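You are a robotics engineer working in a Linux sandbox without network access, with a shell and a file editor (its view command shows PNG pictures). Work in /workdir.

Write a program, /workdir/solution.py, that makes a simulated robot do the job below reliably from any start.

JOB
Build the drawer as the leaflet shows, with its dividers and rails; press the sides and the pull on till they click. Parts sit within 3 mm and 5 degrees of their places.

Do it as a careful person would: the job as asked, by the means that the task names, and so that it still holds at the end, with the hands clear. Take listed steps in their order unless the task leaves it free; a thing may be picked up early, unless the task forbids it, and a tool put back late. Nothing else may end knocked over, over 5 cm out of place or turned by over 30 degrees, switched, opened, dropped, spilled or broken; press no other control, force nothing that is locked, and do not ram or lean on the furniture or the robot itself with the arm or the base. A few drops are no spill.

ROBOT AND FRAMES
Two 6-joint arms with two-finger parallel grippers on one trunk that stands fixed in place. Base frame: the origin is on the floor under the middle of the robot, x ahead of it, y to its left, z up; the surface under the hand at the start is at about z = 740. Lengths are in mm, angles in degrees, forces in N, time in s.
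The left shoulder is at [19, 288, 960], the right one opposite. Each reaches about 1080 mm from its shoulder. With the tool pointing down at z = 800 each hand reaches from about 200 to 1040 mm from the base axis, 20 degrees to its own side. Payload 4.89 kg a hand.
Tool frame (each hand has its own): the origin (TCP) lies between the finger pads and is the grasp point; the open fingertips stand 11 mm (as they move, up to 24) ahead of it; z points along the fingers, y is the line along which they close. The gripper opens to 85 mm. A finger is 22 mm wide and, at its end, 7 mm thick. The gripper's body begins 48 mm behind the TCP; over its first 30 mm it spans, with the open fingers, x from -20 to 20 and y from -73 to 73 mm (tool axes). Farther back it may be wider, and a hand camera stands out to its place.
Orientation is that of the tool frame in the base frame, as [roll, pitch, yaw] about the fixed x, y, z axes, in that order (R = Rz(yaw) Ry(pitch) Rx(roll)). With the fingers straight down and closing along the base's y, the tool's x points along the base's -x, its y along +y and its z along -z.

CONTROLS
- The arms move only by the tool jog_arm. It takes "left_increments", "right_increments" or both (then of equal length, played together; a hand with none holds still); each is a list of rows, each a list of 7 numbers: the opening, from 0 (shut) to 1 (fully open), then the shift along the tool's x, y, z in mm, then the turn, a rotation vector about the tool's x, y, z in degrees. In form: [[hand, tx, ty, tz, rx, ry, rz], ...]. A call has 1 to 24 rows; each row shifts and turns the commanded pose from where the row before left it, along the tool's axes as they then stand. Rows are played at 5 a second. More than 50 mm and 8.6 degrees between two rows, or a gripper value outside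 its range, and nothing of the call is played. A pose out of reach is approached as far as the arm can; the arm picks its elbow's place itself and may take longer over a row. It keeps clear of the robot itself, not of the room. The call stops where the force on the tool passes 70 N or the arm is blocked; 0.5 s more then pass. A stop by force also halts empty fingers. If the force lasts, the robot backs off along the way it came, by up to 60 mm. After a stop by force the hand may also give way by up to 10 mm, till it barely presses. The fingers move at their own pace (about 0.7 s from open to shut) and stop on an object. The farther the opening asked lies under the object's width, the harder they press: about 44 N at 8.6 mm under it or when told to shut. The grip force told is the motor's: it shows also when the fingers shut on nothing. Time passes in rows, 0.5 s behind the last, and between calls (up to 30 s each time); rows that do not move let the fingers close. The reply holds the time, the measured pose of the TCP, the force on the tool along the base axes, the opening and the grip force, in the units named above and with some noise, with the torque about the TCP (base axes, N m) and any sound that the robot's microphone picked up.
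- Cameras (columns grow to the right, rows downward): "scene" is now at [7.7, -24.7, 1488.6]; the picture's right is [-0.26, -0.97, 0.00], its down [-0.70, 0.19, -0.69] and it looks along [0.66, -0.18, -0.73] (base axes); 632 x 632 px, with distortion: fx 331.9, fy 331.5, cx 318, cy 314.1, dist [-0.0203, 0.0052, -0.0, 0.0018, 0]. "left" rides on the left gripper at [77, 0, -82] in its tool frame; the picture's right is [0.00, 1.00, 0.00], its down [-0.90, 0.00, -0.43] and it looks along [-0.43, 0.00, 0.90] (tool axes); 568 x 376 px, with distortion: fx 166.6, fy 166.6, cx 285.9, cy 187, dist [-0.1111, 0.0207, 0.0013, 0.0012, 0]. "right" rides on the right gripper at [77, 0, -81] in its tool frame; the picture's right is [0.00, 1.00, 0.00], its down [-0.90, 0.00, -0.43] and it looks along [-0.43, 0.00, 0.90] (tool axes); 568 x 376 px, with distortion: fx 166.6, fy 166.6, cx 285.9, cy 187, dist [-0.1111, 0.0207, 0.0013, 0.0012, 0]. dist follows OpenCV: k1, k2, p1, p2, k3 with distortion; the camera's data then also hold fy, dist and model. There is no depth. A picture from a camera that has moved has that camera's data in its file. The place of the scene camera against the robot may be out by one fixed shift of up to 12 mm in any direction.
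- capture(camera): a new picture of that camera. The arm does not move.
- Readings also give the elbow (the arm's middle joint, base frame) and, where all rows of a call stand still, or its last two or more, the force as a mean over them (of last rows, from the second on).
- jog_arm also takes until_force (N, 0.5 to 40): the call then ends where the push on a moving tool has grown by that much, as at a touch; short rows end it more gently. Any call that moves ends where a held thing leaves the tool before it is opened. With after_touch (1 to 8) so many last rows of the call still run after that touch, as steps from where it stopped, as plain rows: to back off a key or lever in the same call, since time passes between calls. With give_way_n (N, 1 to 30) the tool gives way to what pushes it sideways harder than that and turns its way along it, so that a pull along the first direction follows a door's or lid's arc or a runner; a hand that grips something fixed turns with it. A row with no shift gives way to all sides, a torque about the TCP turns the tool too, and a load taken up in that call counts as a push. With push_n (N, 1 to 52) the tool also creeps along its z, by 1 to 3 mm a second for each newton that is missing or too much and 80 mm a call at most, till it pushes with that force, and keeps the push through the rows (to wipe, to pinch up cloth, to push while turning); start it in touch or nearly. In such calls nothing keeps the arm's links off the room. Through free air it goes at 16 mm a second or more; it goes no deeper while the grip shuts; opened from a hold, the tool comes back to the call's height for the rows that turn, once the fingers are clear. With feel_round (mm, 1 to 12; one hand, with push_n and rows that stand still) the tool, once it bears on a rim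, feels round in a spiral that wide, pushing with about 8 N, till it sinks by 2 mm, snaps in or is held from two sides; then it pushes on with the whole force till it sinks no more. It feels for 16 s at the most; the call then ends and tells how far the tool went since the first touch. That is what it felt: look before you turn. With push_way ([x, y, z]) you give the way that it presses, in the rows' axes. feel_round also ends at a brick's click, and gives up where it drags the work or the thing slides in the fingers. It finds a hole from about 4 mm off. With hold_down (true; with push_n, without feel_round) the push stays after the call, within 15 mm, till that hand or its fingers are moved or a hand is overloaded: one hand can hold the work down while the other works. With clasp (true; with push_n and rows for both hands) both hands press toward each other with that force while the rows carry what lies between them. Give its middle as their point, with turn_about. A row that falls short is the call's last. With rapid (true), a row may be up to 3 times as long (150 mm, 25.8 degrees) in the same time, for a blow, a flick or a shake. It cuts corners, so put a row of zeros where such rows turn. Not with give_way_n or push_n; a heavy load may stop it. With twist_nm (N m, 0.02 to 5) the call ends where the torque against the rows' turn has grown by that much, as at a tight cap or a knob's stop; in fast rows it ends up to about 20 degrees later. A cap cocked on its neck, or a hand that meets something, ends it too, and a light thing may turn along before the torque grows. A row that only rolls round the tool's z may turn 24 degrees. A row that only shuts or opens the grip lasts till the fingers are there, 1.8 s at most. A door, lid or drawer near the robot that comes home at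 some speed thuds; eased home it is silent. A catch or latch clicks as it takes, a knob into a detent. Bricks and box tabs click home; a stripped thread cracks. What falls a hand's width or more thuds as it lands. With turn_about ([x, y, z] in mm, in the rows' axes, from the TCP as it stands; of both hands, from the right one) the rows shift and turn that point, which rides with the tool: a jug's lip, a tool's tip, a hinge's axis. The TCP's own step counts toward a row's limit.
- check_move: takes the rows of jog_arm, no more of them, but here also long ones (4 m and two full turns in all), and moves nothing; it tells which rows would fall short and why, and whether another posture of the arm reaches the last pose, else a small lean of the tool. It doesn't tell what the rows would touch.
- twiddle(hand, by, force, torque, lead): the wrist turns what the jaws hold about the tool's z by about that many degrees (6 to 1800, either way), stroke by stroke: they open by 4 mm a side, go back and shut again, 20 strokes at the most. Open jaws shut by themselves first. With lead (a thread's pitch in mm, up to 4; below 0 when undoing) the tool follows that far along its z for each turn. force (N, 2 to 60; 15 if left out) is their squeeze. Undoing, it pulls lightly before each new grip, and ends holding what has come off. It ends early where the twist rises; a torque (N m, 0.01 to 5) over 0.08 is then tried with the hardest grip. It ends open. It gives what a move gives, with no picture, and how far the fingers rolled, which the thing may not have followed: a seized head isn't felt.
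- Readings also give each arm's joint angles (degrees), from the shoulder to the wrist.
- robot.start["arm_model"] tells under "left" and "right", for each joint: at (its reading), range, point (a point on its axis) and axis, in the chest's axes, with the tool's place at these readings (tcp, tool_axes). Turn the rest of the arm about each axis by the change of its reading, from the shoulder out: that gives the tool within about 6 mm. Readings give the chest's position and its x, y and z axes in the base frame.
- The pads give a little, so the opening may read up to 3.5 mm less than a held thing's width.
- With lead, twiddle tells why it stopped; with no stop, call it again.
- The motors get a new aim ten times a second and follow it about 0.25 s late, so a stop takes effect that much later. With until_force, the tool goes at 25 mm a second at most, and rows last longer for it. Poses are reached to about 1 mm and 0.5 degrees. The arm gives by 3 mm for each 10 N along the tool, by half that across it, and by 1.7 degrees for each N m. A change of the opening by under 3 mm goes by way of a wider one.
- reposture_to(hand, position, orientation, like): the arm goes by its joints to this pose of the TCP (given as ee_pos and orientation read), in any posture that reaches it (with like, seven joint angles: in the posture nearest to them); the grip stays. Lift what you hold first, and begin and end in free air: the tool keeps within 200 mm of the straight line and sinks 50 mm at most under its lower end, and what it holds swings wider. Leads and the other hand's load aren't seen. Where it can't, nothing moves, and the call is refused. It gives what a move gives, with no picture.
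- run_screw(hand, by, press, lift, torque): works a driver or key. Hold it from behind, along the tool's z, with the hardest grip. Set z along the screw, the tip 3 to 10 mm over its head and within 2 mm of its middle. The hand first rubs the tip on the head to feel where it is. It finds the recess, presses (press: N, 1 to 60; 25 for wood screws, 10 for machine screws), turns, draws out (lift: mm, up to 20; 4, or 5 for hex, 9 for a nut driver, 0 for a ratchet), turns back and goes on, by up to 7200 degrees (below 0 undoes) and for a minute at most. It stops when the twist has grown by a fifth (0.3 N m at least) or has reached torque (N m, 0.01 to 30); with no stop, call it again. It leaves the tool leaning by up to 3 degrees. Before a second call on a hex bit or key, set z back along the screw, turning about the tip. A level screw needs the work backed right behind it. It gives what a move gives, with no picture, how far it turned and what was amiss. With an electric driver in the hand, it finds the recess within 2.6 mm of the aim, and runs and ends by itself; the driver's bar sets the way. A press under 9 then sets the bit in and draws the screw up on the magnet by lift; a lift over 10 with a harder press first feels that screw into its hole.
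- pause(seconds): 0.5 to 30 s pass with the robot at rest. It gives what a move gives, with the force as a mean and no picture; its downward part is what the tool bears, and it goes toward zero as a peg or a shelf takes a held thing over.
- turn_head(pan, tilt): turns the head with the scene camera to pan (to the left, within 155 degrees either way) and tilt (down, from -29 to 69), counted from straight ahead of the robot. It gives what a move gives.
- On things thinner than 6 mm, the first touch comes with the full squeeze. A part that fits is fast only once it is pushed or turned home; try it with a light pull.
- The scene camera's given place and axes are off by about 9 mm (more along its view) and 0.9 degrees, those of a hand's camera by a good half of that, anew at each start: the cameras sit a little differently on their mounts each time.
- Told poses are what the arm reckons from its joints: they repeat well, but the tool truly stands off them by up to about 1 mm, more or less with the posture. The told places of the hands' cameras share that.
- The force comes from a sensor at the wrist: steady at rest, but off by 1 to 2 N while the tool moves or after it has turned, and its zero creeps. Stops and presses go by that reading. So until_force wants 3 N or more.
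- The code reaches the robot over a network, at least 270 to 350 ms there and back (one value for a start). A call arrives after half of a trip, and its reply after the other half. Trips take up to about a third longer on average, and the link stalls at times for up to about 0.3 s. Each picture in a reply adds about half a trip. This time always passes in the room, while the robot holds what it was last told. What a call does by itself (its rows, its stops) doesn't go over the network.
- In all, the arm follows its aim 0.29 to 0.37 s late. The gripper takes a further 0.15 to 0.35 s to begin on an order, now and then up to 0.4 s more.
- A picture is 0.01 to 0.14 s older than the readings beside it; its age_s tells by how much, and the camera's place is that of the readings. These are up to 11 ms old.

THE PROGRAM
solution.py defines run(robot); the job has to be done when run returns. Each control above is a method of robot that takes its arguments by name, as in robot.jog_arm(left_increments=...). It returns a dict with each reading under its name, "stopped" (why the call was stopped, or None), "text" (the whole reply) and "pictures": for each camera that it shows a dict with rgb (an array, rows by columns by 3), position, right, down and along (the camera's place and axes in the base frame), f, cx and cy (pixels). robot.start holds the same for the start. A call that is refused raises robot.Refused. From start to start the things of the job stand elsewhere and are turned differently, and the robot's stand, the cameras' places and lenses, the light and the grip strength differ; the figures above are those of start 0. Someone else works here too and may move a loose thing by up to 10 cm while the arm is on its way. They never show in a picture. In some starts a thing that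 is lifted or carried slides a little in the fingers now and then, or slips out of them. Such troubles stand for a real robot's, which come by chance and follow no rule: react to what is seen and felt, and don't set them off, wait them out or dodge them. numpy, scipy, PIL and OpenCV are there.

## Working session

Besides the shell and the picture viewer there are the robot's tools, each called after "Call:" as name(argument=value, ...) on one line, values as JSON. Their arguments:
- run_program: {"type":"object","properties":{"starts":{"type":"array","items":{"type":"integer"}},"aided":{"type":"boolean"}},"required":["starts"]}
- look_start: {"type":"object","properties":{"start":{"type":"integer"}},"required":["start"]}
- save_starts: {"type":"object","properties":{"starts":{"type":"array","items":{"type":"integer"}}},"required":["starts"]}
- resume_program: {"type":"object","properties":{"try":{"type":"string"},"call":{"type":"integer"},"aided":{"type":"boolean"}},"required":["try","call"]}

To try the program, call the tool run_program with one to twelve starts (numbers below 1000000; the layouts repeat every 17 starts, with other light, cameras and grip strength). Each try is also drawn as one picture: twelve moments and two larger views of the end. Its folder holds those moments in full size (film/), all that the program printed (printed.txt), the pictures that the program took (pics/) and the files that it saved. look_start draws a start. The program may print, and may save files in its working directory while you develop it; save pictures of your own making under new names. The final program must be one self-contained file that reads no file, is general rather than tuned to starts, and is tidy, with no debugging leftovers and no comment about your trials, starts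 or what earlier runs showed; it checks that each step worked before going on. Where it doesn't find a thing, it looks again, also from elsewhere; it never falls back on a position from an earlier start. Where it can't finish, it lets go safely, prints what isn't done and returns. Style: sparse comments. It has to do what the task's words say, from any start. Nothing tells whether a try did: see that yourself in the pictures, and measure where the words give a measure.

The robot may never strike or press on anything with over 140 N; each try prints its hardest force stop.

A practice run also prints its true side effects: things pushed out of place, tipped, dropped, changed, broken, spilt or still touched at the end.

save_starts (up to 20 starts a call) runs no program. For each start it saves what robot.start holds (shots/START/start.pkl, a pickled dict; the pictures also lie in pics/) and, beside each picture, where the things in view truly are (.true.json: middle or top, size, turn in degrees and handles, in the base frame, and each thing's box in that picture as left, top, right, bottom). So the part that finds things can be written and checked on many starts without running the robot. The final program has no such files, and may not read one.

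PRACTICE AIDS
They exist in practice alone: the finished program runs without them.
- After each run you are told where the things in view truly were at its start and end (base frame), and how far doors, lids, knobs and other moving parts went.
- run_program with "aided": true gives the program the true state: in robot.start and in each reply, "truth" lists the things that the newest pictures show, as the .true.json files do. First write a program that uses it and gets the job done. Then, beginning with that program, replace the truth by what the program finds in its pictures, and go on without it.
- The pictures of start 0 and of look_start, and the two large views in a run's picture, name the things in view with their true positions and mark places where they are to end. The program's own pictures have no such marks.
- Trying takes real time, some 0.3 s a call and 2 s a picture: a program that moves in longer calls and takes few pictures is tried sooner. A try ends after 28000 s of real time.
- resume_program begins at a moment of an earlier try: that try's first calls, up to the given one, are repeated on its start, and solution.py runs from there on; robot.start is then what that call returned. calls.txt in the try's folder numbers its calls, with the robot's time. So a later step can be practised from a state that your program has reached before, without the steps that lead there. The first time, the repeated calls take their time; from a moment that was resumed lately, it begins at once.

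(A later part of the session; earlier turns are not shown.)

```bash
cd /workdir; cat dev/src/40_job.py dev/src/90_dev.py
```

```text
class Job:
    def __init__(self, robot):
        self.robot, self.sounds = robot, set()
        self.arms = left, right = [Arm(robot, side, self.sounds) for side in ("left", "right")]
        left.partner, right.partner = right, left
        self.active = right
        self.bench = self.drawer = self.grey = self.post = None
        self.loose, self.built, self.racked = [], [], []
        self.todo = list(LEAFLET)
        self.dice = np.random.default_rng(0)

    @property
    def assembly(self):
        return [self.drawer, *self.built]

    @property
    def standing(self):
        return self.assembly + [thing for thing in self.loose if thing.parent is None]

    def height(self, hanging=25):
        """Where the hand travels so that what hangs below it clears everything."""
        return max(thing.pose(thing.shape.points)[:, 2].max() for thing in self.standing) + hanging + 25

    def use(self, arm):
        if self.active is not arm:
            self.active.park()
        self.active = arm

    def missing(self, thing, complaint="is not where it was seen"):
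        thing.lost = True
        return Trouble(f"the {thing.kind.name} {complaint}")

    # Finding things

    def find_bottom(self, views, area, half, cell):
        for pose in outlines(views[:1], area, half, BOTTOM.tops[0], BOTTOM.shape.size, 6, cell):
            ways = [pose * Pose.flat(0, 0, 0, yaw) for yaw in (0, 90, 180, 270)]
            scores = [greenness(views, way) for way in ways]
            if max(scores) > 0.08:
                return Thing(BOTTOM, ways[np.argmax(scores)])
        return None

    def overview(self):
        """Finds the table and the drawer's bottom with the head's camera."""
        for arm in self.arms:
            arm.park()
        pan, tilt = self.robot.start["head pan, tilt"]
        for aside in (0, 20, -20):
            self.robot.turn_head(pan=pan + aside, tilt=tilt)
            view = View(self.robot.capture(camera="scene")["pictures"]["scene"])
            ahead = view.pose.p + view.pose.R[:, 2] * (TABLE - view.pose.p[2]) / view.pose.R[2, 2]
            pose = outlines([view], Pose(ahead), (800, 800), TABLE, BENCH.shape.size, 1, 14.0)[0]
            self.bench = Thing(BENCH, pose if pose.R[:, 1] @ pose.p < 0 else pose * HALF_TURN)
            fit([view], [self.bench], {self.bench: LEVEL}, reaches=(6, 4, 3))
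            self.drawer = self.find_bottom([view], self.bench.pose, (500, 340), 5.0)
            if self.drawer:
                for arm in self.arms:
                    arm.bench = self.bench
                return
        raise Trouble("the drawer's bottom is nowhere to be seen")

    def calibrate(self, arm):
        """Finds how the hand's camera truly sits, from views of the bottom at several turns of the wrist."""
        middle, arm.camera.local = self.drawer.pose.p, arm.mount
        bearing = arm.posture(aimed(middle, 0))[1]
        axes = turn((0, 0, bearing))
        views = [arm.look_from(middle + axes @ offset, bearing + roll, axes[:2, 0] * lean) for offset, roll, lean in (
            ((-30, 0, 340), 0, 0), ((0, 60, 255), -100, 0), ((30, -70, 370), -140, 0), ((-130, 0, 295), 0, 22),
            ((0, -60, 265), 100, 0), ((-40, 70, 370), 140, 0))]
        bottom = self.find_bottom(views, self.drawer.pose, (230, 230), 3.0)
        if not bottom:
            raise self.missing(self.drawer)
        fit(views, [bottom], {bottom: LEVEL, arm.camera: (4, 4, 6, 0.5, 0.5, 0.5)},
            reaches=(14, 11, 9, 9, 6, 6, 4, 3, 2, 1.5, 1))
        if min(support([view], bottom) for view in views) < 0.45:
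            raise Trouble("the views of the bottom disagree")
        spots = bottom.pose([(x, y, 0) for x in (-80, 0, 80) for y in (-70, -10, 70)])
        self.drawer.local = bottom.local
        self.grey = np.median(np.concatenate([view.colours(spots) for view in views]), 0) + 4
        return views

    def survey(self, wanted=None):
        """Looks over the whole table for the loose parts: at first as they stand, later for a wanted kind however it lies."""
        views, table = [], (self.bench.pose, (600, 340))
        for arm, side in zip(self.arms, (1, -1)):
            self.use(arm)
            arm.opening = 1.0
            if not wanted:
                views += self.calibrate(arm)
            for eye in ((130, -60, 350), (260, 230, 370), (440, 130, 380), (330, 0, 330)):
                eye = np.multiply(eye, (side, 1, 1)) + (self.dice.uniform(-50, 50, 3) if wanted else 0)
                views.append(arm.look_from(self.bench.pose(eye), self.bench.pose.yaw - 90))
        self.loose = []
        for kind in PARTS:
            count = sum(step.kind is kind for step in self.todo)
            self.loose += find(kind, count, views, *table, self.standing, self.grey) if count else []
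        if not wanted:
            self.racked = [Thing(thing.kind, thing.local) for thing in self.loose if not thing.kind.flat]
        elif not self.candidates(wanted):
            self.loose += filter(None, [seek(wanted, views, *table, self.standing, self.grey)])

    def candidates(self, kind):
        return [thing for thing in self.loose if thing.kind is kind]

    def look_round(self, thing):
        """Views from all round where the thing was last seen, with that spot of the table."""
        spot = Pose((*thing.pose.p[:2], TABLE), self.bench.pose.R)
        arm = min(self.arms, key=lambda arm: np.linalg.norm(arm.base - spot.p))
        self.use(arm)
        arm.opening = 1.0
        eyes = (-150, -60, 300), (-130, 150, 310), (0, 40, 350), (130, 150, 310), (150, -60, 300)
        return [arm.look_from(spot(eye + self.dice.uniform(-25, 25, 3)), self.bench.pose.yaw - 90) for eye in eyes], spot

    def search(self, thing, step):
        views, spot = self.look_round(thing)
        self.loose.remove(thing)
        for other in self.loose:
            if np.linalg.norm(other.pose.p - spot.p) < 220:
                refit(other, views, without(self.standing, other))
        guesses = thing.pose, self.drawer.pose * step.place
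        self.loose += filter(None, [seek(thing.kind, views, spot, (330, 330), self.standing, self.grey, guesses)])

    def relocate(self):
        """Finds the drawer again by the outlines of its first parts."""
        drawer, (views, spot) = self.drawer, self.look_round(self.drawer)
        before, poses, fits = drawer.pose, [drawer.pose], []
        for part in self.assembly[:3]:
            for pose in outlines(views, spot, (320, 320), part.pose.p[2], part.shape.size, 4):
                poses += [pose * Pose.flat(0, 0, 0, yaw) * part.pose.inv() * before for yaw in (0, 90, 180, 270)]
        for pose in poses:
            if abs(wrap(pose.yaw - before.yaw)) < 50 and np.linalg.norm(pose.p - before.p) < 200:
                drawer.local = pose
                fit(views, self.assembly, {drawer: LEVEL}, reaches=(8, 5, 3, 2, 1.5))
                fits.append((overall(views, self.assembly), drawer.local))
        score, pose = max(fits, key=lambda pair: pair[0])
        drawer.local, drawer.lost = (pose, False) if score > 0.35 else (before, True)
        if drawer.lost:
            raise self.missing(drawer, "is nowhere to be seen")

    # Taking and setting down

    def confirm(self, thing, views, fresh, least, *shifts):
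        others, before = without(self.standing, thing), thing.pose
        refit(thing, views, others, *shifts)
        if np.linalg.norm(thing.pose.p - before.p) > 18 or max(support([view], thing, others) for view in fresh) < least:
            thing.local = before
            raise self.missing(thing)

    def take(self, hold):
        arm, thing = hold.arm, hold.thing
        self.use(arm)
        arm.opening = 1.0
        yaw = yaw_and_lean(thing.pose * hold.grip)[0]
        eyes = [thing.pose.p + turn((0, 0, yaw)) @ (-40, aside, 250) for aside in (-110, 110)]
        views = [arm.look_from(eye, yaw) for eye in sorted(eyes, key=lambda eye: np.linalg.norm(eye - arm.aim.p))]
        self.confirm(thing, views, views, 0.38)
        arm.opening = hold.gap / 85
        arm.travel(thing.pose * hold.grip * backed(50), self.height())
        views.append(arm.look())
        self.confirm(thing, views, views[-1:], 0.22, (0,))
        if not (arm.feel(thing.pose * hold.grip, 10) and arm.close_on(hold)):
            raise self.missing(thing, "did not get between the fingers")
        hold.origin = thing.pose
        arm.load(hold, thing.pose)
        arm.go(arm.aim.raised(48), step=12)

    def locate(self, thing, own, side, others):
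        """Fits the held part's pose in the fingers to the views of both hands."""
        before, fits = thing.local, []
        freedom = (3, 1, 3, 2 if thing.kind is PULL else 0.1, 2, 1) if abs(before.R[1, 1]) > 0.7 else (3, 3, 1, 3, 1, 2)
        for slides, pitches in ((range(-4, 13, 4), range(-6, 7, 2)), (range(-8, 21, 4), range(-40, 41, 2))):
            tries = []
            for slide, pitch in itertools.product(slides, pitches):
                thing.local = Pose((0, 0, 12 + slide), turn((0, pitch, 0))) * backed(12) * before
                tries.append((support([side], thing, others, 2.5) - 0.001 * (abs(slide) + 2 * abs(pitch)), thing.local))
            for thing.local in [before] + [local for _, local in sorted(tries, key=lambda pair: -pair[0])[:3]]:
                fit([own, side], [thing], {thing: freedom}, others, (4, 2.5, 1.5, 1))
                fits.append(([support([view], thing, others) for view in (own, side)], thing.local))
            scores, thing.local = max(fits, key=lambda pair: sum(pair[0]))
            if scores[1] > 0.42:
                break
        if sum(scores) < 0.5:
            thing.local = before
            raise Trouble(f"the {thing.kind.name} cannot be made out in the fingers")

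    def hand_over(self, giving, taking):
        giver, taker, thing = giving.arm, taking.arm, giving.thing
        target = lambda: giver.pose * thing.local * taking.grip
        giver.travel(giving.place * thing.local.inv(), self.height(thing.shape.size[2] + 15))
        taker.opening = taking.gap / 85
        for distance in (110, 55):
            taker.go(target() * backed(distance))
            own, side = giver.look(), taker.look()
            side.holder, side.screens = own.hand, [Thing(HAND, Pose(), own.hand)]
            self.locate(thing, own, side, [])
        if not (taker.feel(target(), 10) and taker.close_on(taking)):
            taker.go(taker.aim * backed(110))
            raise Trouble(f"the {taker.side} hand does not get hold of the {thing.kind.name}")
        taker.load(taking, giver.unload().pose)
        giver.grip(giving.gap)
        giver.go(giver.aim * backed(110), step=20)
        self.use(taker)

    def release(self, hold):
        arm = hold.arm
        arm.play([arm.pose.raised(0.1)])
        arm.unload()
        arm.grip(hold.gap)
        arm.go(arm.aim.raised(50), step=17)

    def free_spot(self, hold):
        """Where on the table the held part can stand, well off everything else."""
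        def cost(pose):
            tool, part = pose * hold.grip, Thing(hold.thing.kind, pose)
            strain = hold.arm.strain(tool) + hold.arm.strain(tool.raised(150))
            crowd = sum(overlap(part, self.standing + self.racked, -gap) for gap in (10, 40, 70)) if strain < np.inf else 0
            return strain + 5 * crowd
        return min((self.bench.pose * Pose.flat(x, y, hold.thing.shape.size[2], yaw) for x in range(-460, 461, 40)
                    for y in range(-40, 201, 40) for yaw in (0, 90, 180, 270)), key=cost)

    def put_back(self, hold):
        arm, seat = hold.arm, (hold.origin or self.free_spot(hold)) * hold.grip
        arm.travel(seat.raised(45), self.height(hold.thing.shape.size[2] + 15))
        if arm.feel(seat.raised(21), 10) and not hold.thing.kind.flat:
            arm.stir(seat.raised(21), 9, 1.5, 12)
        arm.feel(seat.raised(-8), 8, 2)
        self.release(hold)
        hold.thing.lost = True

    def let_go(self):
        """Sets down whatever a hand holds and draws both hands back."""
        arm = self.active = next((arm for arm in self.arms if arm.hold), self.active)
        arm.partner.park()
        if arm.hold:
            self.put_back(arm.hold)
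        arm.go(arm.leaned(arm.aim.raised(max(TABLE + 200 - arm.aim.p[2], 5))))

    # Setting a part in

    def watch(self, hold, views):
        """Looks with both hands, and fits the drawer and the other hand's place to what they see."""
        own, side = hold.arm.look(), hold.arm.partner.look()
        side.hand, side.holder, side.screens = self.post, own.hand, [Thing(HAND, Pose(), own.hand)]
        views.append(own)
        free = {self.drawer: LEVEL, self.post: (3, 3, 3, 0.3, 0.3, 0.3), **{view.hand: SWAY for view in views}}
        priors = {self.post: side.tool, **{view.hand: view.tool for view in views}}
        fit([*views, side], self.assembly, free, [hold.thing], reaches=(5, 3, 2, 1.5, 1), priors=priors)
        if overall([own, side], self.assembly, [hold.thing]) < 0.35:
            raise self.missing(self.drawer)
        return own, side

    def line_up(self, hold, views):
        """Looks, and gives the pose of the tool at which the held part sits in its place."""
        own, side = self.watch(hold, views)
        self.locate(hold.thing, own, side, self.assembly)
        return own.tool * own.hand.local.inv() * self.drawer.pose * hold.place * hold.thing.local.inv()

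    def above(self, hold, seat):
        """How far the higher end of the held part stands above its place."""
        ends = hold.thing.local(row((-0.5, 0.5)) * hold.thing.shape.size)
        return (hold.arm.pose(ends) - seat(ends))[:, 2].max()

    def bring(self, step, hold):
        """Carries the part to just above its place, with the other hand looking on."""
        arm, thing, entry = hold.arm, hold.thing, step.entries[0]
        seat = self.drawer.pose * hold.place * thing.local.inv()
        height = self.height(thing.shape.size[2] + 15)
        outward = hold.place.p * [1, 1, 0] @ self.drawer.pose.R.T
        aside = seat.R[:, 1] * -np.sign(seat.R[:, 1] @ outward + 1e-6) * 50
        arm.travel(arm.leaned(seat.shifted(aside + UP * max(height - seat.p[2], entry + 50))), height)
        views = [arm.look()]
        fit(views, self.assembly, {self.drawer: LEVEL}, [thing], reaches=(5, 3, 2, 1.5))
        if overall(views, self.assembly, [thing]) < 0.3:
            raise self.missing(self.drawer)
        seat = self.drawer.pose * hold.place * thing.local.inv()
        arm.travel(seat.raised(entry + 30), arm.aim.p[2])
        post = lookout(arm.partner, arm, seat, (self.drawer.pose * hold.place).raised(entry), self.standing)
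        arm.partner.travel(post, TABLE + 260)
        self.post = Frame(arm.partner.pose)
        arm.go(self.line_up(hold, views).raised(entry + 8))
        return self.line_up(hold, views)

    def insert(self, step, hold, seat):
        """Lowers the part past every edge that may catch it, and down to its place."""
        arm, tries = hold.arm, collections.Counter()
        while not (tries[0] and self.above(hold, seat) < 4 and ("snap" in self.sounds or not step.clicks)):
            entry = next((entry for entry in step.entries if self.above(hold, seat) > entry - 3), 0)
            if tries[entry] == (len(STIRS) if entry else 3):
                if self.above(hold, seat) > 5:
                    raise Trouble(f"the {hold.thing.kind.name} does not go in")
                return
            if entry and tries[entry]:
                arm.go(arm.aim.raised(18), step=9)
                arm.go(seat.raised(entry + 8), step=9)
                seat = self.line_up(hold, [])
            if entry and arm.feel(seat.raised(entry + 2.5), 12):
                arm.stir(seat.raised(entry + 2.5), 8, STIRS[tries[entry]], 14)
            if not entry:
                arm.feel(seat.raised(4), 12)
                arm.feel(seat.raised(-8), 10 + 5 * tries[0], 1.5)
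            tries[entry] += 1
            seat = self.line_up(hold, [])

    def sits(self, hold):
        """Tells whether the part, let go of, is seen in its place."""
        thing = hold.thing
        thing.local, thing.parent = hold.place, self.drawer
        try:
            views = self.watch(hold, [])
            fit(views, [thing], {thing: (1, 1, 3, 0.5, 1, 0.5)}, self.assembly, (4, 2.5, 1.5, 1))
            clear = min(support([view], thing, self.assembly) for view in views) > 0.42
            return clear and misfit(thing.shape, thing.local, hold.place) < 4.5
        finally:
            thing.local, thing.parent = thing.pose, None

    def press(self, thing):
        """Presses on the part's top with shut fingers; tells whether it has clicked."""
        tip = thing.pose((0, 11 if thing.kind is PULL else 0, 0))
        ways = [(arm, arm.leaned(aimed(tip + 44 * UP, thing.pose.yaw + yaw), 20)) for arm in self.arms for yaw in range(0, 360, 90)]
        ways = [(arm, Pose(tip, tool.R) * backed(24)) for arm, tool in ways]
        arm, tool = min(ways, key=lambda way: way[0].strain(way[1]) + 20 * (1 + way[1].R[2, 2]) + (way[0] is not self.active)
                        + 5 * touches(way[1], 0, without(self.standing, thing)))
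        self.use(arm)
        arm.opening = 0.0
        arm.travel(tool.raised(20), self.height())
        self.sounds.discard("snap")
        for force in (20, 35):
            if "snap" not in self.sounds:
                arm.feel(arm.aim.raised(-40), force, 2.0)
        arm.go(arm.leaned(arm.aim.raised(50)))
        return "snap" in self.sounds

    def secure(self):
        """Presses the clicked parts on again if one was heard to come off."""
        if "pop" in self.sounds:
            for thing in self.built:
                if any(step.clicks and step.kind is thing.kind for step in LEAFLET):
                    self.press(thing)
            self.sounds.discard("pop")

    def fasten(self, step, thing, place):
        """Counts a part that is in its place as built, once it has clicked if it should."""
        if step.clicks and "snap" not in self.sounds and not self.press(thing):
            if thing.kind is PULL:
                thing.local = thing.local * HALF_TURN
            raise Trouble(f"the {thing.kind.name} does not click")
        thing.local, thing.parent = place, self.drawer
        self.loose.remove(thing)
        self.built.append(thing)

    def set_in(self, step, hold):
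        self.insert(step, hold, self.bring(step, hold))
        self.release(hold)
        sits = self.sits(hold)
        hold.arm.partner.park()
        if not (sits or step.clicks):
            self.drawer.lost = True
            raise self.missing(hold.thing, "is not seen to sit in its place")
        self.fasten(step, hold.thing, hold.place)

    # The job

    def take_stock(self, step):
        """After a mishap, finds again what was lost; tells whether the step turns out to be done."""
        self.let_go()
        if self.drawer.lost:
            self.relocate()
        for thing in [thing for thing in self.loose if thing.lost]:
            self.search(thing, step)
            for found, place in itertools.product(self.candidates(step.kind), step.places):
                if misfit(found.shape, found.pose, self.drawer.pose * place) < 4.5:
                    self.fasten(step, found, place)
                    return True
        if not self.candidates(step.kind):
            self.survey(step.kind)
        return False

    def build(self, step):
        for attempt in range(10):
            try:
                if attempt and self.take_stock(step):
                    return
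                self.secure()
                scene = step, self.candidates(step.kind), self.arms, self.drawer, self.standing
                holds = direct(*scene) or relay(*scene, (self.bench.pose((0, 170, 0))[0], 0, TABLE + 300))
                if not holds:
                    self.loose = [thing for thing in self.loose if thing.kind is not step.kind]
                    raise Trouble(f"no {step.kind.name} is seen where a hand can take it")
                self.sounds.discard("snap")
                self.take(holds[0])
                if len(holds) > 1:
                    self.hand_over(*holds)
                return self.set_in(step, holds[-1])
            except Trouble as trouble:
                print(trouble)
        raise Trouble(f"the {step.kind.name} does not get into its place")

    def prepare(self):
        for _ in range(4):
            try:
                self.overview()
                return self.survey()
            except Trouble as trouble:
                print(trouble)
        raise Trouble("the table cannot be made out")

    def work(self):
        self.prepare()
        while self.todo:
            self.build(self.todo[0])
            self.todo.pop(0)
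        self.secure()

    def finish(self):
        for _ in range(3):
            try:
                self.let_go()
                return self.active.park()
            except Trouble as trouble:
                print(trouble)


def run(robot):
    job = Job(robot)
    try:
        job.work()
    except Exception as trouble:
        print(trouble)
    job.finish()
    print("Not done: " + ", ".join(step.kind.name for step in job.todo) if job.todo else "The drawer is built.")


# ---- development logging ----
import pickle, time, traceback, os
np.set_printoptions(suppress=True, precision=2, linewidth=200)
LOG = open('log.txt', 'w'); SHOTS = []; STATE = {'tag': '', 'job': None, 'calls': 0}
def note(*a): print(*a, file=LOG, flush=True)
def six(P): return np.r_[P.p, turn_of(P.R)]
def xyw(P): return np.r_[P.p, P.yaw].round(1)
class Spy:
    def __init__(s, r): s.r = r; s.start = r.start; s.Refused = r.Refused
    def __getattr__(s, name):
        def call(**k):
            if name == 'jog_arm' and STATE.get('hook'): k = STATE['hook'](k)
            t0 = time.time(); r = getattr(s.r, name)(**k); STATE['calls'] += 1; STATE[name] = STATE.get(name, 0) + time.time() - t0
            if name == 'capture' and 'keys' not in STATE: STATE['keys'] = 1; note('capture keys', list(r))
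            if name == 'capture' and 'heard' in r['text']: note('   capture', r['text'][-200:].replace('\n', ' / '))
            if name == 'capture': STATE['pic'] = dict(r['pictures'][k['camera']], side=k['camera'], truth=r.get('truth'), call=STATE['calls'])
            elif name == 'jog_arm':
                h = 'left' if 'left_increments' in k else 'right'; rows = k[h + '_increments']
                extra = [l for l in r['text'].split('\n') if not l.startswith(('left_', 'right_', 'chest', 'head pan', 'time_s'))]
                opts = {a: b for a, b in k.items() if not a.endswith('increments')}
                if r['stopped'] or any(w in r['text'] for w in ('heard', 'out of reach', 'slid', 'slip')):
                    note('   jog', STATE['calls'], h[0], len(rows), opts, np.array(r[h + '_ee_pos']), 'F', np.array(r[h + '_force']), 'T', np.array(r[h + '_wrist_torque']), 'gap', r[h + '_finger_gap'], ' / '.join(extra)[:260])
            return r
        return call
_vi = View.__init__
def _view(s, picture, arm=None):
    _vi(s, picture, arm); j = STATE['job']; s.n = len(SHOTS)
    SHOTS.append(dict(STATE['pic'], gap=s.gap, tag=STATE['tag'], mount=arm and (arm.mount.p, arm.mount.R), camera=arm and (arm.camera.local.p, arm.camera.local.R),
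                      things=[(t.kind.name, 'hand' if t.parent is Frame.HOLDING else 'drawer' if t.parent else None, t.local.p, t.local.R) for t in ([j.drawer] if j.drawer else []) + j.built + j.loose]))
View.__init__ = _view
def traced(cls, name, after):
    f = getattr(cls, name)
    def g(*a, **k):
        t0 = time.time(); old = STATE['tag']; STATE['tag'] = name
        try: r = f(*a, **k)
        except Trouble as e: note(name, 'TROUBLE', e); raise
        except Exception: note(traceback.format_exc()); raise
        finally: STATE['tag'] = old
        after(r, time.time() - t0, *a, **k); return r
    setattr(cls, name, g)
def pr(P): return P.p, P.R
_build = Job.build; STATES = {}
def build(j, step, *a):
    row = lambda t: (t.kind.name, *pr(t.local))
    STATES[STATE['calls']] = dict(start=START[0], todo=len(j.todo), bench=pr(j.bench.local), grey=j.grey, drawer=pr(j.drawer.local), built=[row(t) for t in j.built], loose=[row(t) for t in j.loose], active=j.active and j.active.side,
        arms=[dict(mount=pr(a.mount), camera=pr(a.camera.local), aim=pr(a.aim), opening=a.opening, gap=a.gap) for a in j.arms], scene=getattr(j, 'scene', None) and pr(j.scene.local))
    note('STEP', step.kind.name, 'call', STATE['calls']); pickle.dump(STATES, open('states.pkl', 'wb'))
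    return _build(j, step, *a)
Job.build = build; START = []
def restore(j, S):
    kinds = {k.name: k for k in PARTS}; th = lambda r: Thing(kinds[r[0]], Pose(*r[1:]))
    j.todo = LEAFLET[-S['todo']:]; j.bench = Thing(BENCH, Pose(*S['bench'])); j.grey = S['grey']; j.drawer = Thing(BOTTOM, Pose(*S['drawer']))
    j.built = [th(r) for r in S['built']]; j.loose = [th(r) for r in S['loose']]
    if S.get('scene'): j.scene.local = Pose(*S['scene'])
    for t in j.built: t.parent = j.drawer
    j.racked = [th(r) for r in S['first'] if not kinds[r[0]].flat]
    for a, d in zip(j.arms, S['arms']):
        a.mount = Pose(*d['mount']); a.camera.local = Pose(*d['camera']); a.aim = a.pose = Pose(*d['aim']); a.opening = d['opening']; a.gap = d['gap']; a.bench = j.bench
        if a.side == S['active']: j.active = a
exec(open('/workdir/dev/trace.py').read())
if os.path.exists('/workdir/dev/patch.py'): exec(open('/workdir/dev/patch.py').read())
_run = run
def run(robot):
    _ji = Job.__init__; spy = Spy(robot); S = None
    if robot.start['time_s'] > 1:
        cfg = {}; exec(open('/workdir/dev/resume.py').read(), cfg)
        AS = pickle.load(open('/workdir/runs/%s/states.pkl' % cfg['RUN'], 'rb')); S = dict(AS[cfg['CALL']], first=AS[min(AS)]['loose']); spy.start = S['start']; STATE['calls'] = cfg['CALL']
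        Job.prepare = lambda j: None
        exec(cfg.get('PATCH', ''), globals())
    START.append(spy.start)
    def ji(s, r):
        STATE['job'] = s; _ji(s, r)
        if S: restore(s, S)
    Job.__init__ = ji; t0 = time.time()
    try: _run(spy)
    except BaseException: note(traceback.format_exc()); print('CRASH', traceback.format_exc()[-600:])
    note('END', STATE['calls'], 'calls', len(SHOTS), 'shots', round(time.time() - t0), 's', 'jog %.0f capture %.0f' % (STATE.get('jog_arm', 0), STATE.get('capture', 0))); pickle.dump(SHOTS, open('shots.pkl', 'wb'))
```

View /workdir/start0/pics/000_scene.png

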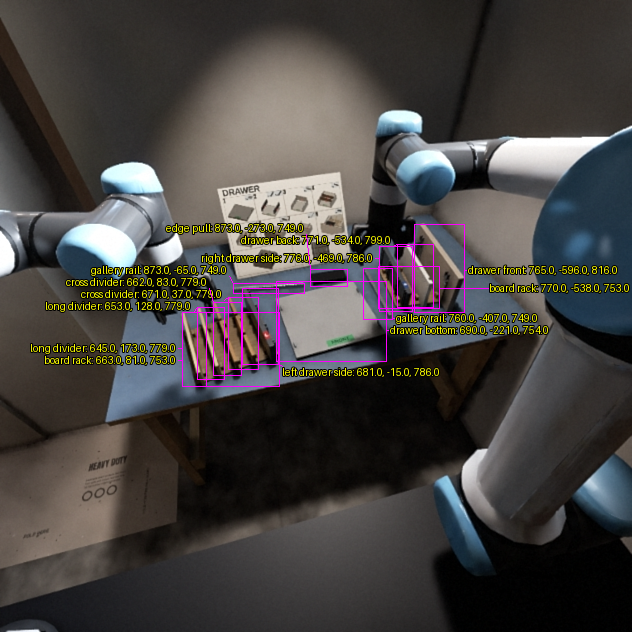

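```bash
cd /workdir; cat dev/ed.py dev/ld.py dev/trace.py dev/chaos.py dev/lg2.sh; cat dev/t4.py; cat dev/t8.py; ls runs | tr '\n' ' '
```

```text
def sub(f,a,b):
    s=open(f).read(); assert s.count(a)==1,(f,a,s.count(a)); open(f,'w').write(s.replace(a,b))
def between(f,a,b,new):
    s=open(f).read(); i=s.index(a); j=s.index(b,i) if b else len(s); open(f,'w').write(s[:i]+new+s[j:])
H,VI,PA,A,P,J,D=['/workdir/dev/src/'+n+'.py' for n in('00_head','10_vision','15_parts','20_arm','30_plan','40_job','90_dev')]
import sys,glob,pickle,json,time,types,numpy as np,cv2
sys.path.insert(0,'/workdir/dev')
from cam import save,grid,gam,ruled
np.set_printoptions(suppress=True,linewidth=200,precision=2)
for f in sorted(glob.glob('/workdir/dev/src/[0-8]*.py')): exec(compile(open(f).read(),f,'exec'))
def start_of(n): return pickle.load(open(f'/workdir/shots/{n%17}/start.pkl','rb'))
def arms_of(st):
    R=types.SimpleNamespace(start=st); return {s:Arm(R,s,[]) for s in('left','right')}
def load(run,n):
    arms=arms_of(start_of(n)); V=[]
    for p in pickle.load(open(f'/workdir/runs/{run}_start{n}/shots.pkl','rb')):
        side=p.get('side') or p.get('cam'); a=arms.get(side)
        if a: a.gap=p.get('gap') or p['read'][side+'_finger_gap']
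        v=View(p,a); v.raw=p; v.side=side; V.append(v)
    return arms,V
def truth(n):
    T=[]
    for t in json.load(open(f'/workdir/shots/{n%17}/pics/000_scene.true.json'))['things']:
        c=t['centre']; top=t['foot_top_z'][1]; y=t['yaw']; nm=t['name']
        P=Pose.flat(c[0],c[1],top,y)
        if nm=='drawer bottom': T.append(Thing(BOTTOM,P.raised(-12)))
        if nm=='drawer back': T.append(Thing(BACK,P))
        if nm=='drawer front': T.append(Thing(FRONT,P*Pose((0,-8,0))))
        if nm=='cross divider': T.append(Thing(CROSS,P))
        if nm=='long divider': T.append(Thing(LONG,P))
        if nm=='gallery rail': T.append(Thing(RAIL,P*Pose.flat(0,0,0,90)))
        if nm=='edge pull': T.append(Thing(PULL,P))
        if nm=='left drawer side': T.append(Thing(LEFT,P*Pose.flat(-3,0,0,90)))
        if nm=='right drawer side': T.append(Thing(RIGHT,P*Pose.flat(3,0,0,90)))
    return T
def draw(v,things,k=3,box=None,g=.7,others=()):
    im=cv2.resize(gam(np.clip(v.raw['rgb'],0,255),g),None,fx=k,fy=k,interpolation=cv2.INTER_CUBIC)
    for t in things:
        P,uv,al,n=v.outline(t,[*things,*others])
        for q in uv: cv2.circle(im,tuple(np.round(((q+.5)*k-.5)*16).astype(int)),12,(255,0,255),-1,cv2.LINE_AA,4)
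    if box: im=im[box[1]*k:box[3]*k,box[0]*k:box[2]*k]
    return im
def six(P): return np.r_[P.p,turn_of(P.R)]
def calibrated(run,n):
    arms,V=load(run,n)
    for s in('left','right'):
        W=[v for v in V if v.side==s][:6]; a=arms[s]; b=truth(n)[0]
        if W: fit(W,[b],{b:(10,10,0,0,0,3),a.camera:(4,4,6,.5,.5,.5)},reaches=(9,6,4,3,2,1.5,1))
    return arms,V,b
def dims(jobs,make,x,reaches=(3,2,1.5,1,1),sig=1.5):
    """jobs: (views, thing, free, others); make(**x) -> Shape, or list of Shapes matching jobs"""
    names=list(x); x0=np.array([x[k] for k in names],float); x=x0.copy()
    def shapes(x):
        s=make(**dict(zip(names,x))); return s if isinstance(s,list) else [s]*len(jobs)
    for reach in reaches:
        S=shapes(x); D=[]
        for k in range(len(x)):
            for e in(1e-3,-1e-3):
                S2=shapes(x+e*np.eye(len(x))[k])
                if all(len(a.points)==len(b.points) for a,b in zip(S,S2)):break
            Dk=[]
            for a,b in zip(S,S2):
                from scipy.spatial import cKDTree
                d,i=cKDTree(b.points).query(a.points); Dk.append(np.where(d[:,None]<.01,(b.points[i]-a.points)/e,0))
            D.append(Dk)
        A=np.eye(len(x))/sig**2; g=-(x-x0)/sig**2
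        for j,(W,t,free,others) in enumerate(jobs):
            t.shape=S[j]
            if free: fit(W,[t],free,others,reaches=(reach,))
            from scipy.spatial import cKDTree
            tree=cKDTree(t.shape.points)
            for v in W:
                P,uv,al,n=v.outline(t,others)
                if not len(P): continue
                off,cl=v.edges(uv,al,n,reach); i=tree.query(t.seen(v).inv()(P))[1]
                J=np.stack([((v.project(P+.1*D[k][j][i]@t.seen(v).R.T)-uv)*n).sum(1)/.1 for k in range(len(x))],1)
                w=cl/(1+(2*off/reach)**2)**2
                A+=J.T@(J*w[:,None]); g+=J.T@(w*off)
        x=x+np.linalg.solve(A,g)
    sd=np.sqrt(np.diag(np.linalg.inv(A)))*.5
    print('  '.join(f'{k}={v:.2f}({s:.2f})' for k,v,s in zip(names,x,sd)))
    for j,S in zip(jobs,shapes(x)): j[1].shape=S
KINDS={k.name:k for k in (BOTTOM,*PARTS)}
def shots(run,n):
    arms=arms_of(start_of(n)); V=[]; S=pickle.load(open(f'/workdir/runs/{run}_start{n}/shots.pkl','rb'))
    for p in S:
        a=arms.get(p['side'])
        if a: a.gap=p['gap']; a.mount=Pose(*p['mount']); a.camera.local=Pose(*p['camera'])
        v=View(p,a); v.raw=p; v.side=p['side']; v.tag=p['tag']; V.append(v)
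    return arms,V
def things_at(v):
    T=[]
    for name,par,p,R in v.raw['things']:
        t=Thing(KINDS[name],Pose(p,R)); t.parent={'hand':Frame.HOLDING,'drawer':T[0] if T else None,None:None}[par]; T.append(t)
    return T
NAMES={'left side':'left drawer side','right side':'right drawer side','back':'drawer back','front':'drawer front','cross divider':'cross divider','long divider':'long divider','rail':'gallery rail','pull':'edge pull','bottom':'drawer bottom'}
def true_of(V,i,t):
    c=t.seen(V[i])((0,0,-t.shape.size[2]/2))
    for k in (i,i+1):
        L=[x for x in (V[k].raw['truth'] if k<len(V) else None) or [] if x['name']==NAMES[t.kind.name] and np.linalg.norm(np.array(x['centre'])-c)<40]
        if L: return L[0]
def show(ims,cols=2,k=1.0,g=.7):
    ims=[cv2.resize(gam(v.raw['rgb'],g),None,fx=k,fy=k,interpolation=cv2.INTER_CUBIC) if hasattr(v,'raw') else v for v in ims]
    h=max(i.shape[0] for i in ims); w=max(i.shape[1] for i in ims); R=-(-len(ims)//cols); out=np.zeros((R*h,cols*w,3),'u1')
    for n,i in enumerate(ims): out[n//cols*h:n//cols*h+i.shape[0],n%cols*w:n%cols*w+i.shape[1]]=i
    cv2.imwrite('/workdir/view/a.png',out[...,::-1])
traced(Job,'overview',lambda r,t,j: note('overview bench',xyw(j.bench.pose),'bottom',xyw(j.drawer.pose),'%.0fs'%t))
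traced(Job,'calibrate',lambda r,t,j,a: note('calib',a.side,six(a.mount.inv()*a.camera.local),xyw(j.drawer.pose),np.array([support([v],j.drawer) for v in r]),'%.0fs'%t))
traced(Job,'survey',lambda r,t,j,*a,**k: note('survey','; '.join('%s %s'%(x.kind.name,xyw(x.pose).round().astype(int)) for x in j.loose),'%.0fs'%t))
traced(Job,'confirm',lambda r,t,j,x,V,*a: note('  there','#%d'%V[-1].n,xyw(x.pose),np.array([support([v],x,[o for o in j.standing if o is not x]) for v in V]),'like %.2f'%likeness(V,x,[o for o in j.standing if o is not x],j.grey)))
traced(Job,'take',lambda r,t,j,h: note('take',h.thing.kind.name,r,h.arm.side,'grip',h.grip.p,yaw_and_lean(h.grip),'gap',h.gap,h.arm.gap,'held',six(Pose(R=DOWN)*h.thing.local),'F',h.arm.force,'call',STATE['calls'],'%.0fs'%t))
traced(Job,'set_in',lambda r,t,j,s,h: note('set',s.kind.name,r,'call',STATE['calls'],'%.0fs'%t))

def true_off(t,v):
    nm={'left side':'left drawer side','right side':'right drawer side','back':'drawer back','front':'drawer front','rail':'gallery rail','pull':'edge pull'}.get(t.kind.name,t.kind.name)
    P=t.seen(v); c=P((0,{'left side':-3,'right side':3,'front':8}.get(t.kind.name,0),-t.shape.size[2]/2))
    for x in (SHOTS[-1]['truth'] or [])+(SHOTS[-2]['truth'] or []):
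        if x['name']==nm and np.linalg.norm(x['centre']-c)<30: return 'true dz %.1f h %d/%.1f'%(x['centre'][2]-c[2],x['foot_top_z'][1]-x['foot_top_z'][0]-t.shape.size[2],abs(P.R[2,0])*t.shape.size[0])
    return ''
traced(Job,'watch',lambda r,t,j,*a: STATE.update(seen=r))
def _lu(r,t,j,h,V):
    o,s=STATE['seen']; x=h.thing; d=(j.drawer.pose*h.place).inv()*x.seen(o)
    sup=lambda v: (lambda a:a.sum()/(len(a)+10))(np.concatenate([agreement([v],b,[x,*j.assembly]) for b in j.assembly]))
    note('  line #%d'%o.n,'D',xyw(j.drawer.pose)[[0,1,3]],'s %.2f %.2f %.2f %.2f'%(sup(o),sup(s),support([o],x,j.assembly),support([s],x,j.assembly)),'held',six(Pose(R=DOWN)*x.local)[:3].round(1),'%.1f'%np.degrees(np.arcsin(x.local.R[2,0])),'off',six(d).round(1),true_off(x,o))
traced(Job,'line_up',_lu)
traced(Job,'insert',lambda r,t,j,s,h,seat: note('  insert above seat %.1f'%(h.arm.pose.p[2]-seat.p[2]),'F',h.arm.force,j.sounds,'call',STATE['calls']))
traced(Job,'press',lambda r,t,j,x: note('  press',x.kind.name,j.active.side,r,j.sounds))
traced(Job,'sits',lambda r,t,j,h: note('  sits',r,six((j.drawer.pose*h.place).inv()*h.thing.pose).round(1),'s %.2f %.2f'%tuple(support([v],h.thing,j.assembly) for v in STATE['seen'])))
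def _true(x): return [(y['centre'],y['yaw'],y['tilt'],y['foot_top_z']) for s in SHOTS[-3:-2] for y in s['truth'] or [] if x.kind.name.split()[0] in y['name'] and x.kind.name.split()[-1] in y['name']]
traced(Job,'search',lambda r,t,j,x,s: note('search','#%d'%len(SHOTS),[(six(y.pose).round(),y.pose(y.shape.middle).round(1),y.freedom) for y in j.candidates(x.kind)],'TRUE',_true(x),'%.0fs'%t))
traced(Job,'put_back',lambda r,t,j,h: note('put back',h.origin and six(h.origin.inv()*h.thing.pose).round(1),xyw(h.thing.pose)))
traced(Job,'relocate',lambda r,t,j: note('relocate','#%d'%len(SHOTS),xyw(j.drawer.pose),'%.0fs'%t))
traced(Job,'hand_over',lambda r,t,j,a,b: note('hand over',a.arm.side,'to',b.arm.side,b.grip.p,yaw_and_lean(b.grip),'held',six(Pose(R=DOWN)*b.thing.local),'F',b.arm.force,'call',STATE['calls'],'%.0fs'%t))
def _loc(r,t,j,x,o,s,others):
    if not others: note('  locate #%d'%o.n,six(x.local).round(1),'s %.2f %.2f'%(support([o],x),support([s],x)),'F',j.arms[0].force,j.arms[1].force)
traced(Job,'locate',_loc)
for _n in ('work','build','take_stock','let_go','prepare'): traced(Job,_n,lambda *a: None)
CH={'rng':None,'mode':None}
_b2=Job.build
def _chaos_build(j,step):
    if CH['rng'] is None: CH['rng']=np.random.default_rng(int(abs(START[0]['left_ee_pos'][0]*1000+START[0]['right_ee_pos'][1]*10)))
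    r=CH['rng']; m=r.choice(['drop','back','shift','none'],p=PROB)
    if m=='drop' and step.kind in (BACK,FRONT): m='back'
    CH['mode']=m; note('CHAOS',m)
    if m=='shift':
        a=r.uniform(0,6.28); j.drawer.local=j.drawer.local.shifted((70*np.cos(a),70*np.sin(a),0))*Pose.flat(0,0,0,r.uniform(-15,15))
    return _b2(j,step)
Job.build=_chaos_build
_ld=Arm.load
def _load(a,hold,pose):
    _ld(a,hold,pose)
    if CH['mode']=='drop':
        CH['mode']=None; st={'n':int(CH['rng'].integers(3,13))}; note('CHAOS row',st['n'])
        def hook(k):
            key=a.side+'_increments'
            if key not in k: return k
            rows=[list(r) for r in k[key]]
            for r in rows:
                st['n']-=1
                if -3<st['n']<=0: r[0]=min((hold.width+14)/85,1.0)
            if st['n']<=-3: STATE['hook']=None
            return dict(k,**{key:rows})
        STATE['hook']=hook
Arm.load=_load
_in=Job.insert
def _insert(j,step,hold,seat):
    if CH['mode']=='back': CH['mode']=None; raise Trouble('CHAOS put back')
    return _in(j,step,hold,seat)
Job.insert=_insert
sh /workdir/dev/lg.sh $1 900 | grep -v "^ line\|^ insert\|FORCE$\|^set \|^capture\|^calib\|^overview\|^take TROUBLE\|^take_stock\|^work\|^build\|^set_in\|^ sits True" | sed -E 's/array//g; s/\.([],])/\1/g; s/\. / /g; s/, \([46], [^)]*\)//g; s/[()]//g; s/the commanded pose.*//; s/ divider/D/g; s/ T \[[^]]*\]//; s/ like .*//' | cut -c1-${2:-220}
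exec(open('/workdir/dev/ld.py').read())
BEN={0:(812,-228,0),1:(830,-210,0),2:(820,-210,0),3:(840,-170,0),4:(860,-220,-1),5:(850,-160,1),6:(900,-150,0),7:(895,-205,0),8:(900,-275,0),9:(829,-199,0),10:(835,-226,0),12:(913,-177,0),13:(820,-118,0),14:(856,-157,0),15:(898,-168,0),16:(832,-186,0)}
def setup(n):
    arms=list(arms_of(start_of(n)).values()); T=truth(n); arms[0].partner,arms[1].partner=arms[::-1]
    if n in BEN:
        for a in arms: a.bench=Thing(BENCH,Pose.flat(*BEN[n][:2],740,BEN[n][2]+90))
    return arms,T,(BEN.get(n,(850,))[0]-170,0,1040)
def say(h):
    top=h.thing.shape.face(uppermost(h.thing) if h.width!=h.thing.shape.size[1] else 0)[0]; g=top.inv()*h.grip
    y,l=yaw_and_lean(g); return '%s%d/%d%s'%(h.arm.side[0],round((g*Pose((0,0,12))).p[0]),round(l[0]),('/r%d'%l[1] if abs(l[1])>1 else '')+{20:'',16:'*',13:'**'}.get(round(h.gap-h.width),'~'))
if __name__=='__main__':
  for n in map(int,sys.argv[1:]) if sys.argv[1:] else range(17):
    arms,T,spot=setup(n); b=T[0]; out=[];t0=time.time()
    for st in LEAFLET:
        L=[t for t in T if t.kind is st.kind and t.parent is None]
        if not L: out.append('??'); continue
        hs=direct(st,L,arms,b,T) or relay(st,L,arms,b,T,spot)
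        if not hs: out.append('NONE'); t=L[0]; t.parent=b; t.local=st.place; continue
        out.append('>'.join(map(say,hs))); h=hs[-1]
        h.thing.parent=b; h.thing.local=h.place
    print(n,' '.join(out),round(time.time()-t0))
exec(open('/workdir/dev/ld.py').read())
import os
RUNS=[('016',n) for n in (10,12,14,15,16,17,20,23,24,9,4)]+[('015',n) for n in (1,4,5,8,9,11)]+[('014',n) for n in (0,3,6,7)]
def survey_of(run,n):
    arms,V=shots(run,n); i=next(k for k,v in enumerate(V) if v.tag not in('overview','calibrate','survey'))if V[-1].tag!='survey' else 23
    i=min(i,len(V)-1); W=[v for v in V[:i] if v.side!='scene'][:20]; K=things_at(V[i])
    J=Job.__new__(Job); J.built=[]; return arms,W,K,J.shade(W[10:16],K[0])
def survey_of2(run,n):
    arms,V=shots(run,n); i=next(k for k,v in enumerate(V) if v.tag not in('overview','calibrate','survey'))
    W=[v for v in V[:i] if v.side!='scene'][:20]; K=things_at(V[i]); spots=K[0].pose([(x,y,0) for x in(-80,0,80) for y in(-70,-10,70)])
    return arms,W,K,np.median(np.concatenate([v.colours(spots) for v in W[10:16]]),0)+4
002_start2 003_start0 004_start0 005_start0 006_start0 007_start0 008_start0 009_start0 010_start0 010_start1 010_start2 010_start3 010_start4 010_start5 010_start6 010_start7 010_start8 011_start0 012_start0 013_start0 013_start3 013_start5 014_start0 014_start1 014_start11 014_start3 014_start4 014_start5 014_start6 014_start7 014_start8 014_start9 015_start1 015_start11 015_start4 015_start5 015_start8 015_start9 016_start10 016_start12 016_start13 016_start14 016_start15 016_start16 016_start17 016_start20 016_start23 016_start24 016_start4 016_start9 017_start0 018_start10 018_start13 018_start14 018_start16 018_start2 018_start3 018_start7 018_start8 019_start2 020_start11 020_start13 020_start14 020_start16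 020_start17 020_start4 
```

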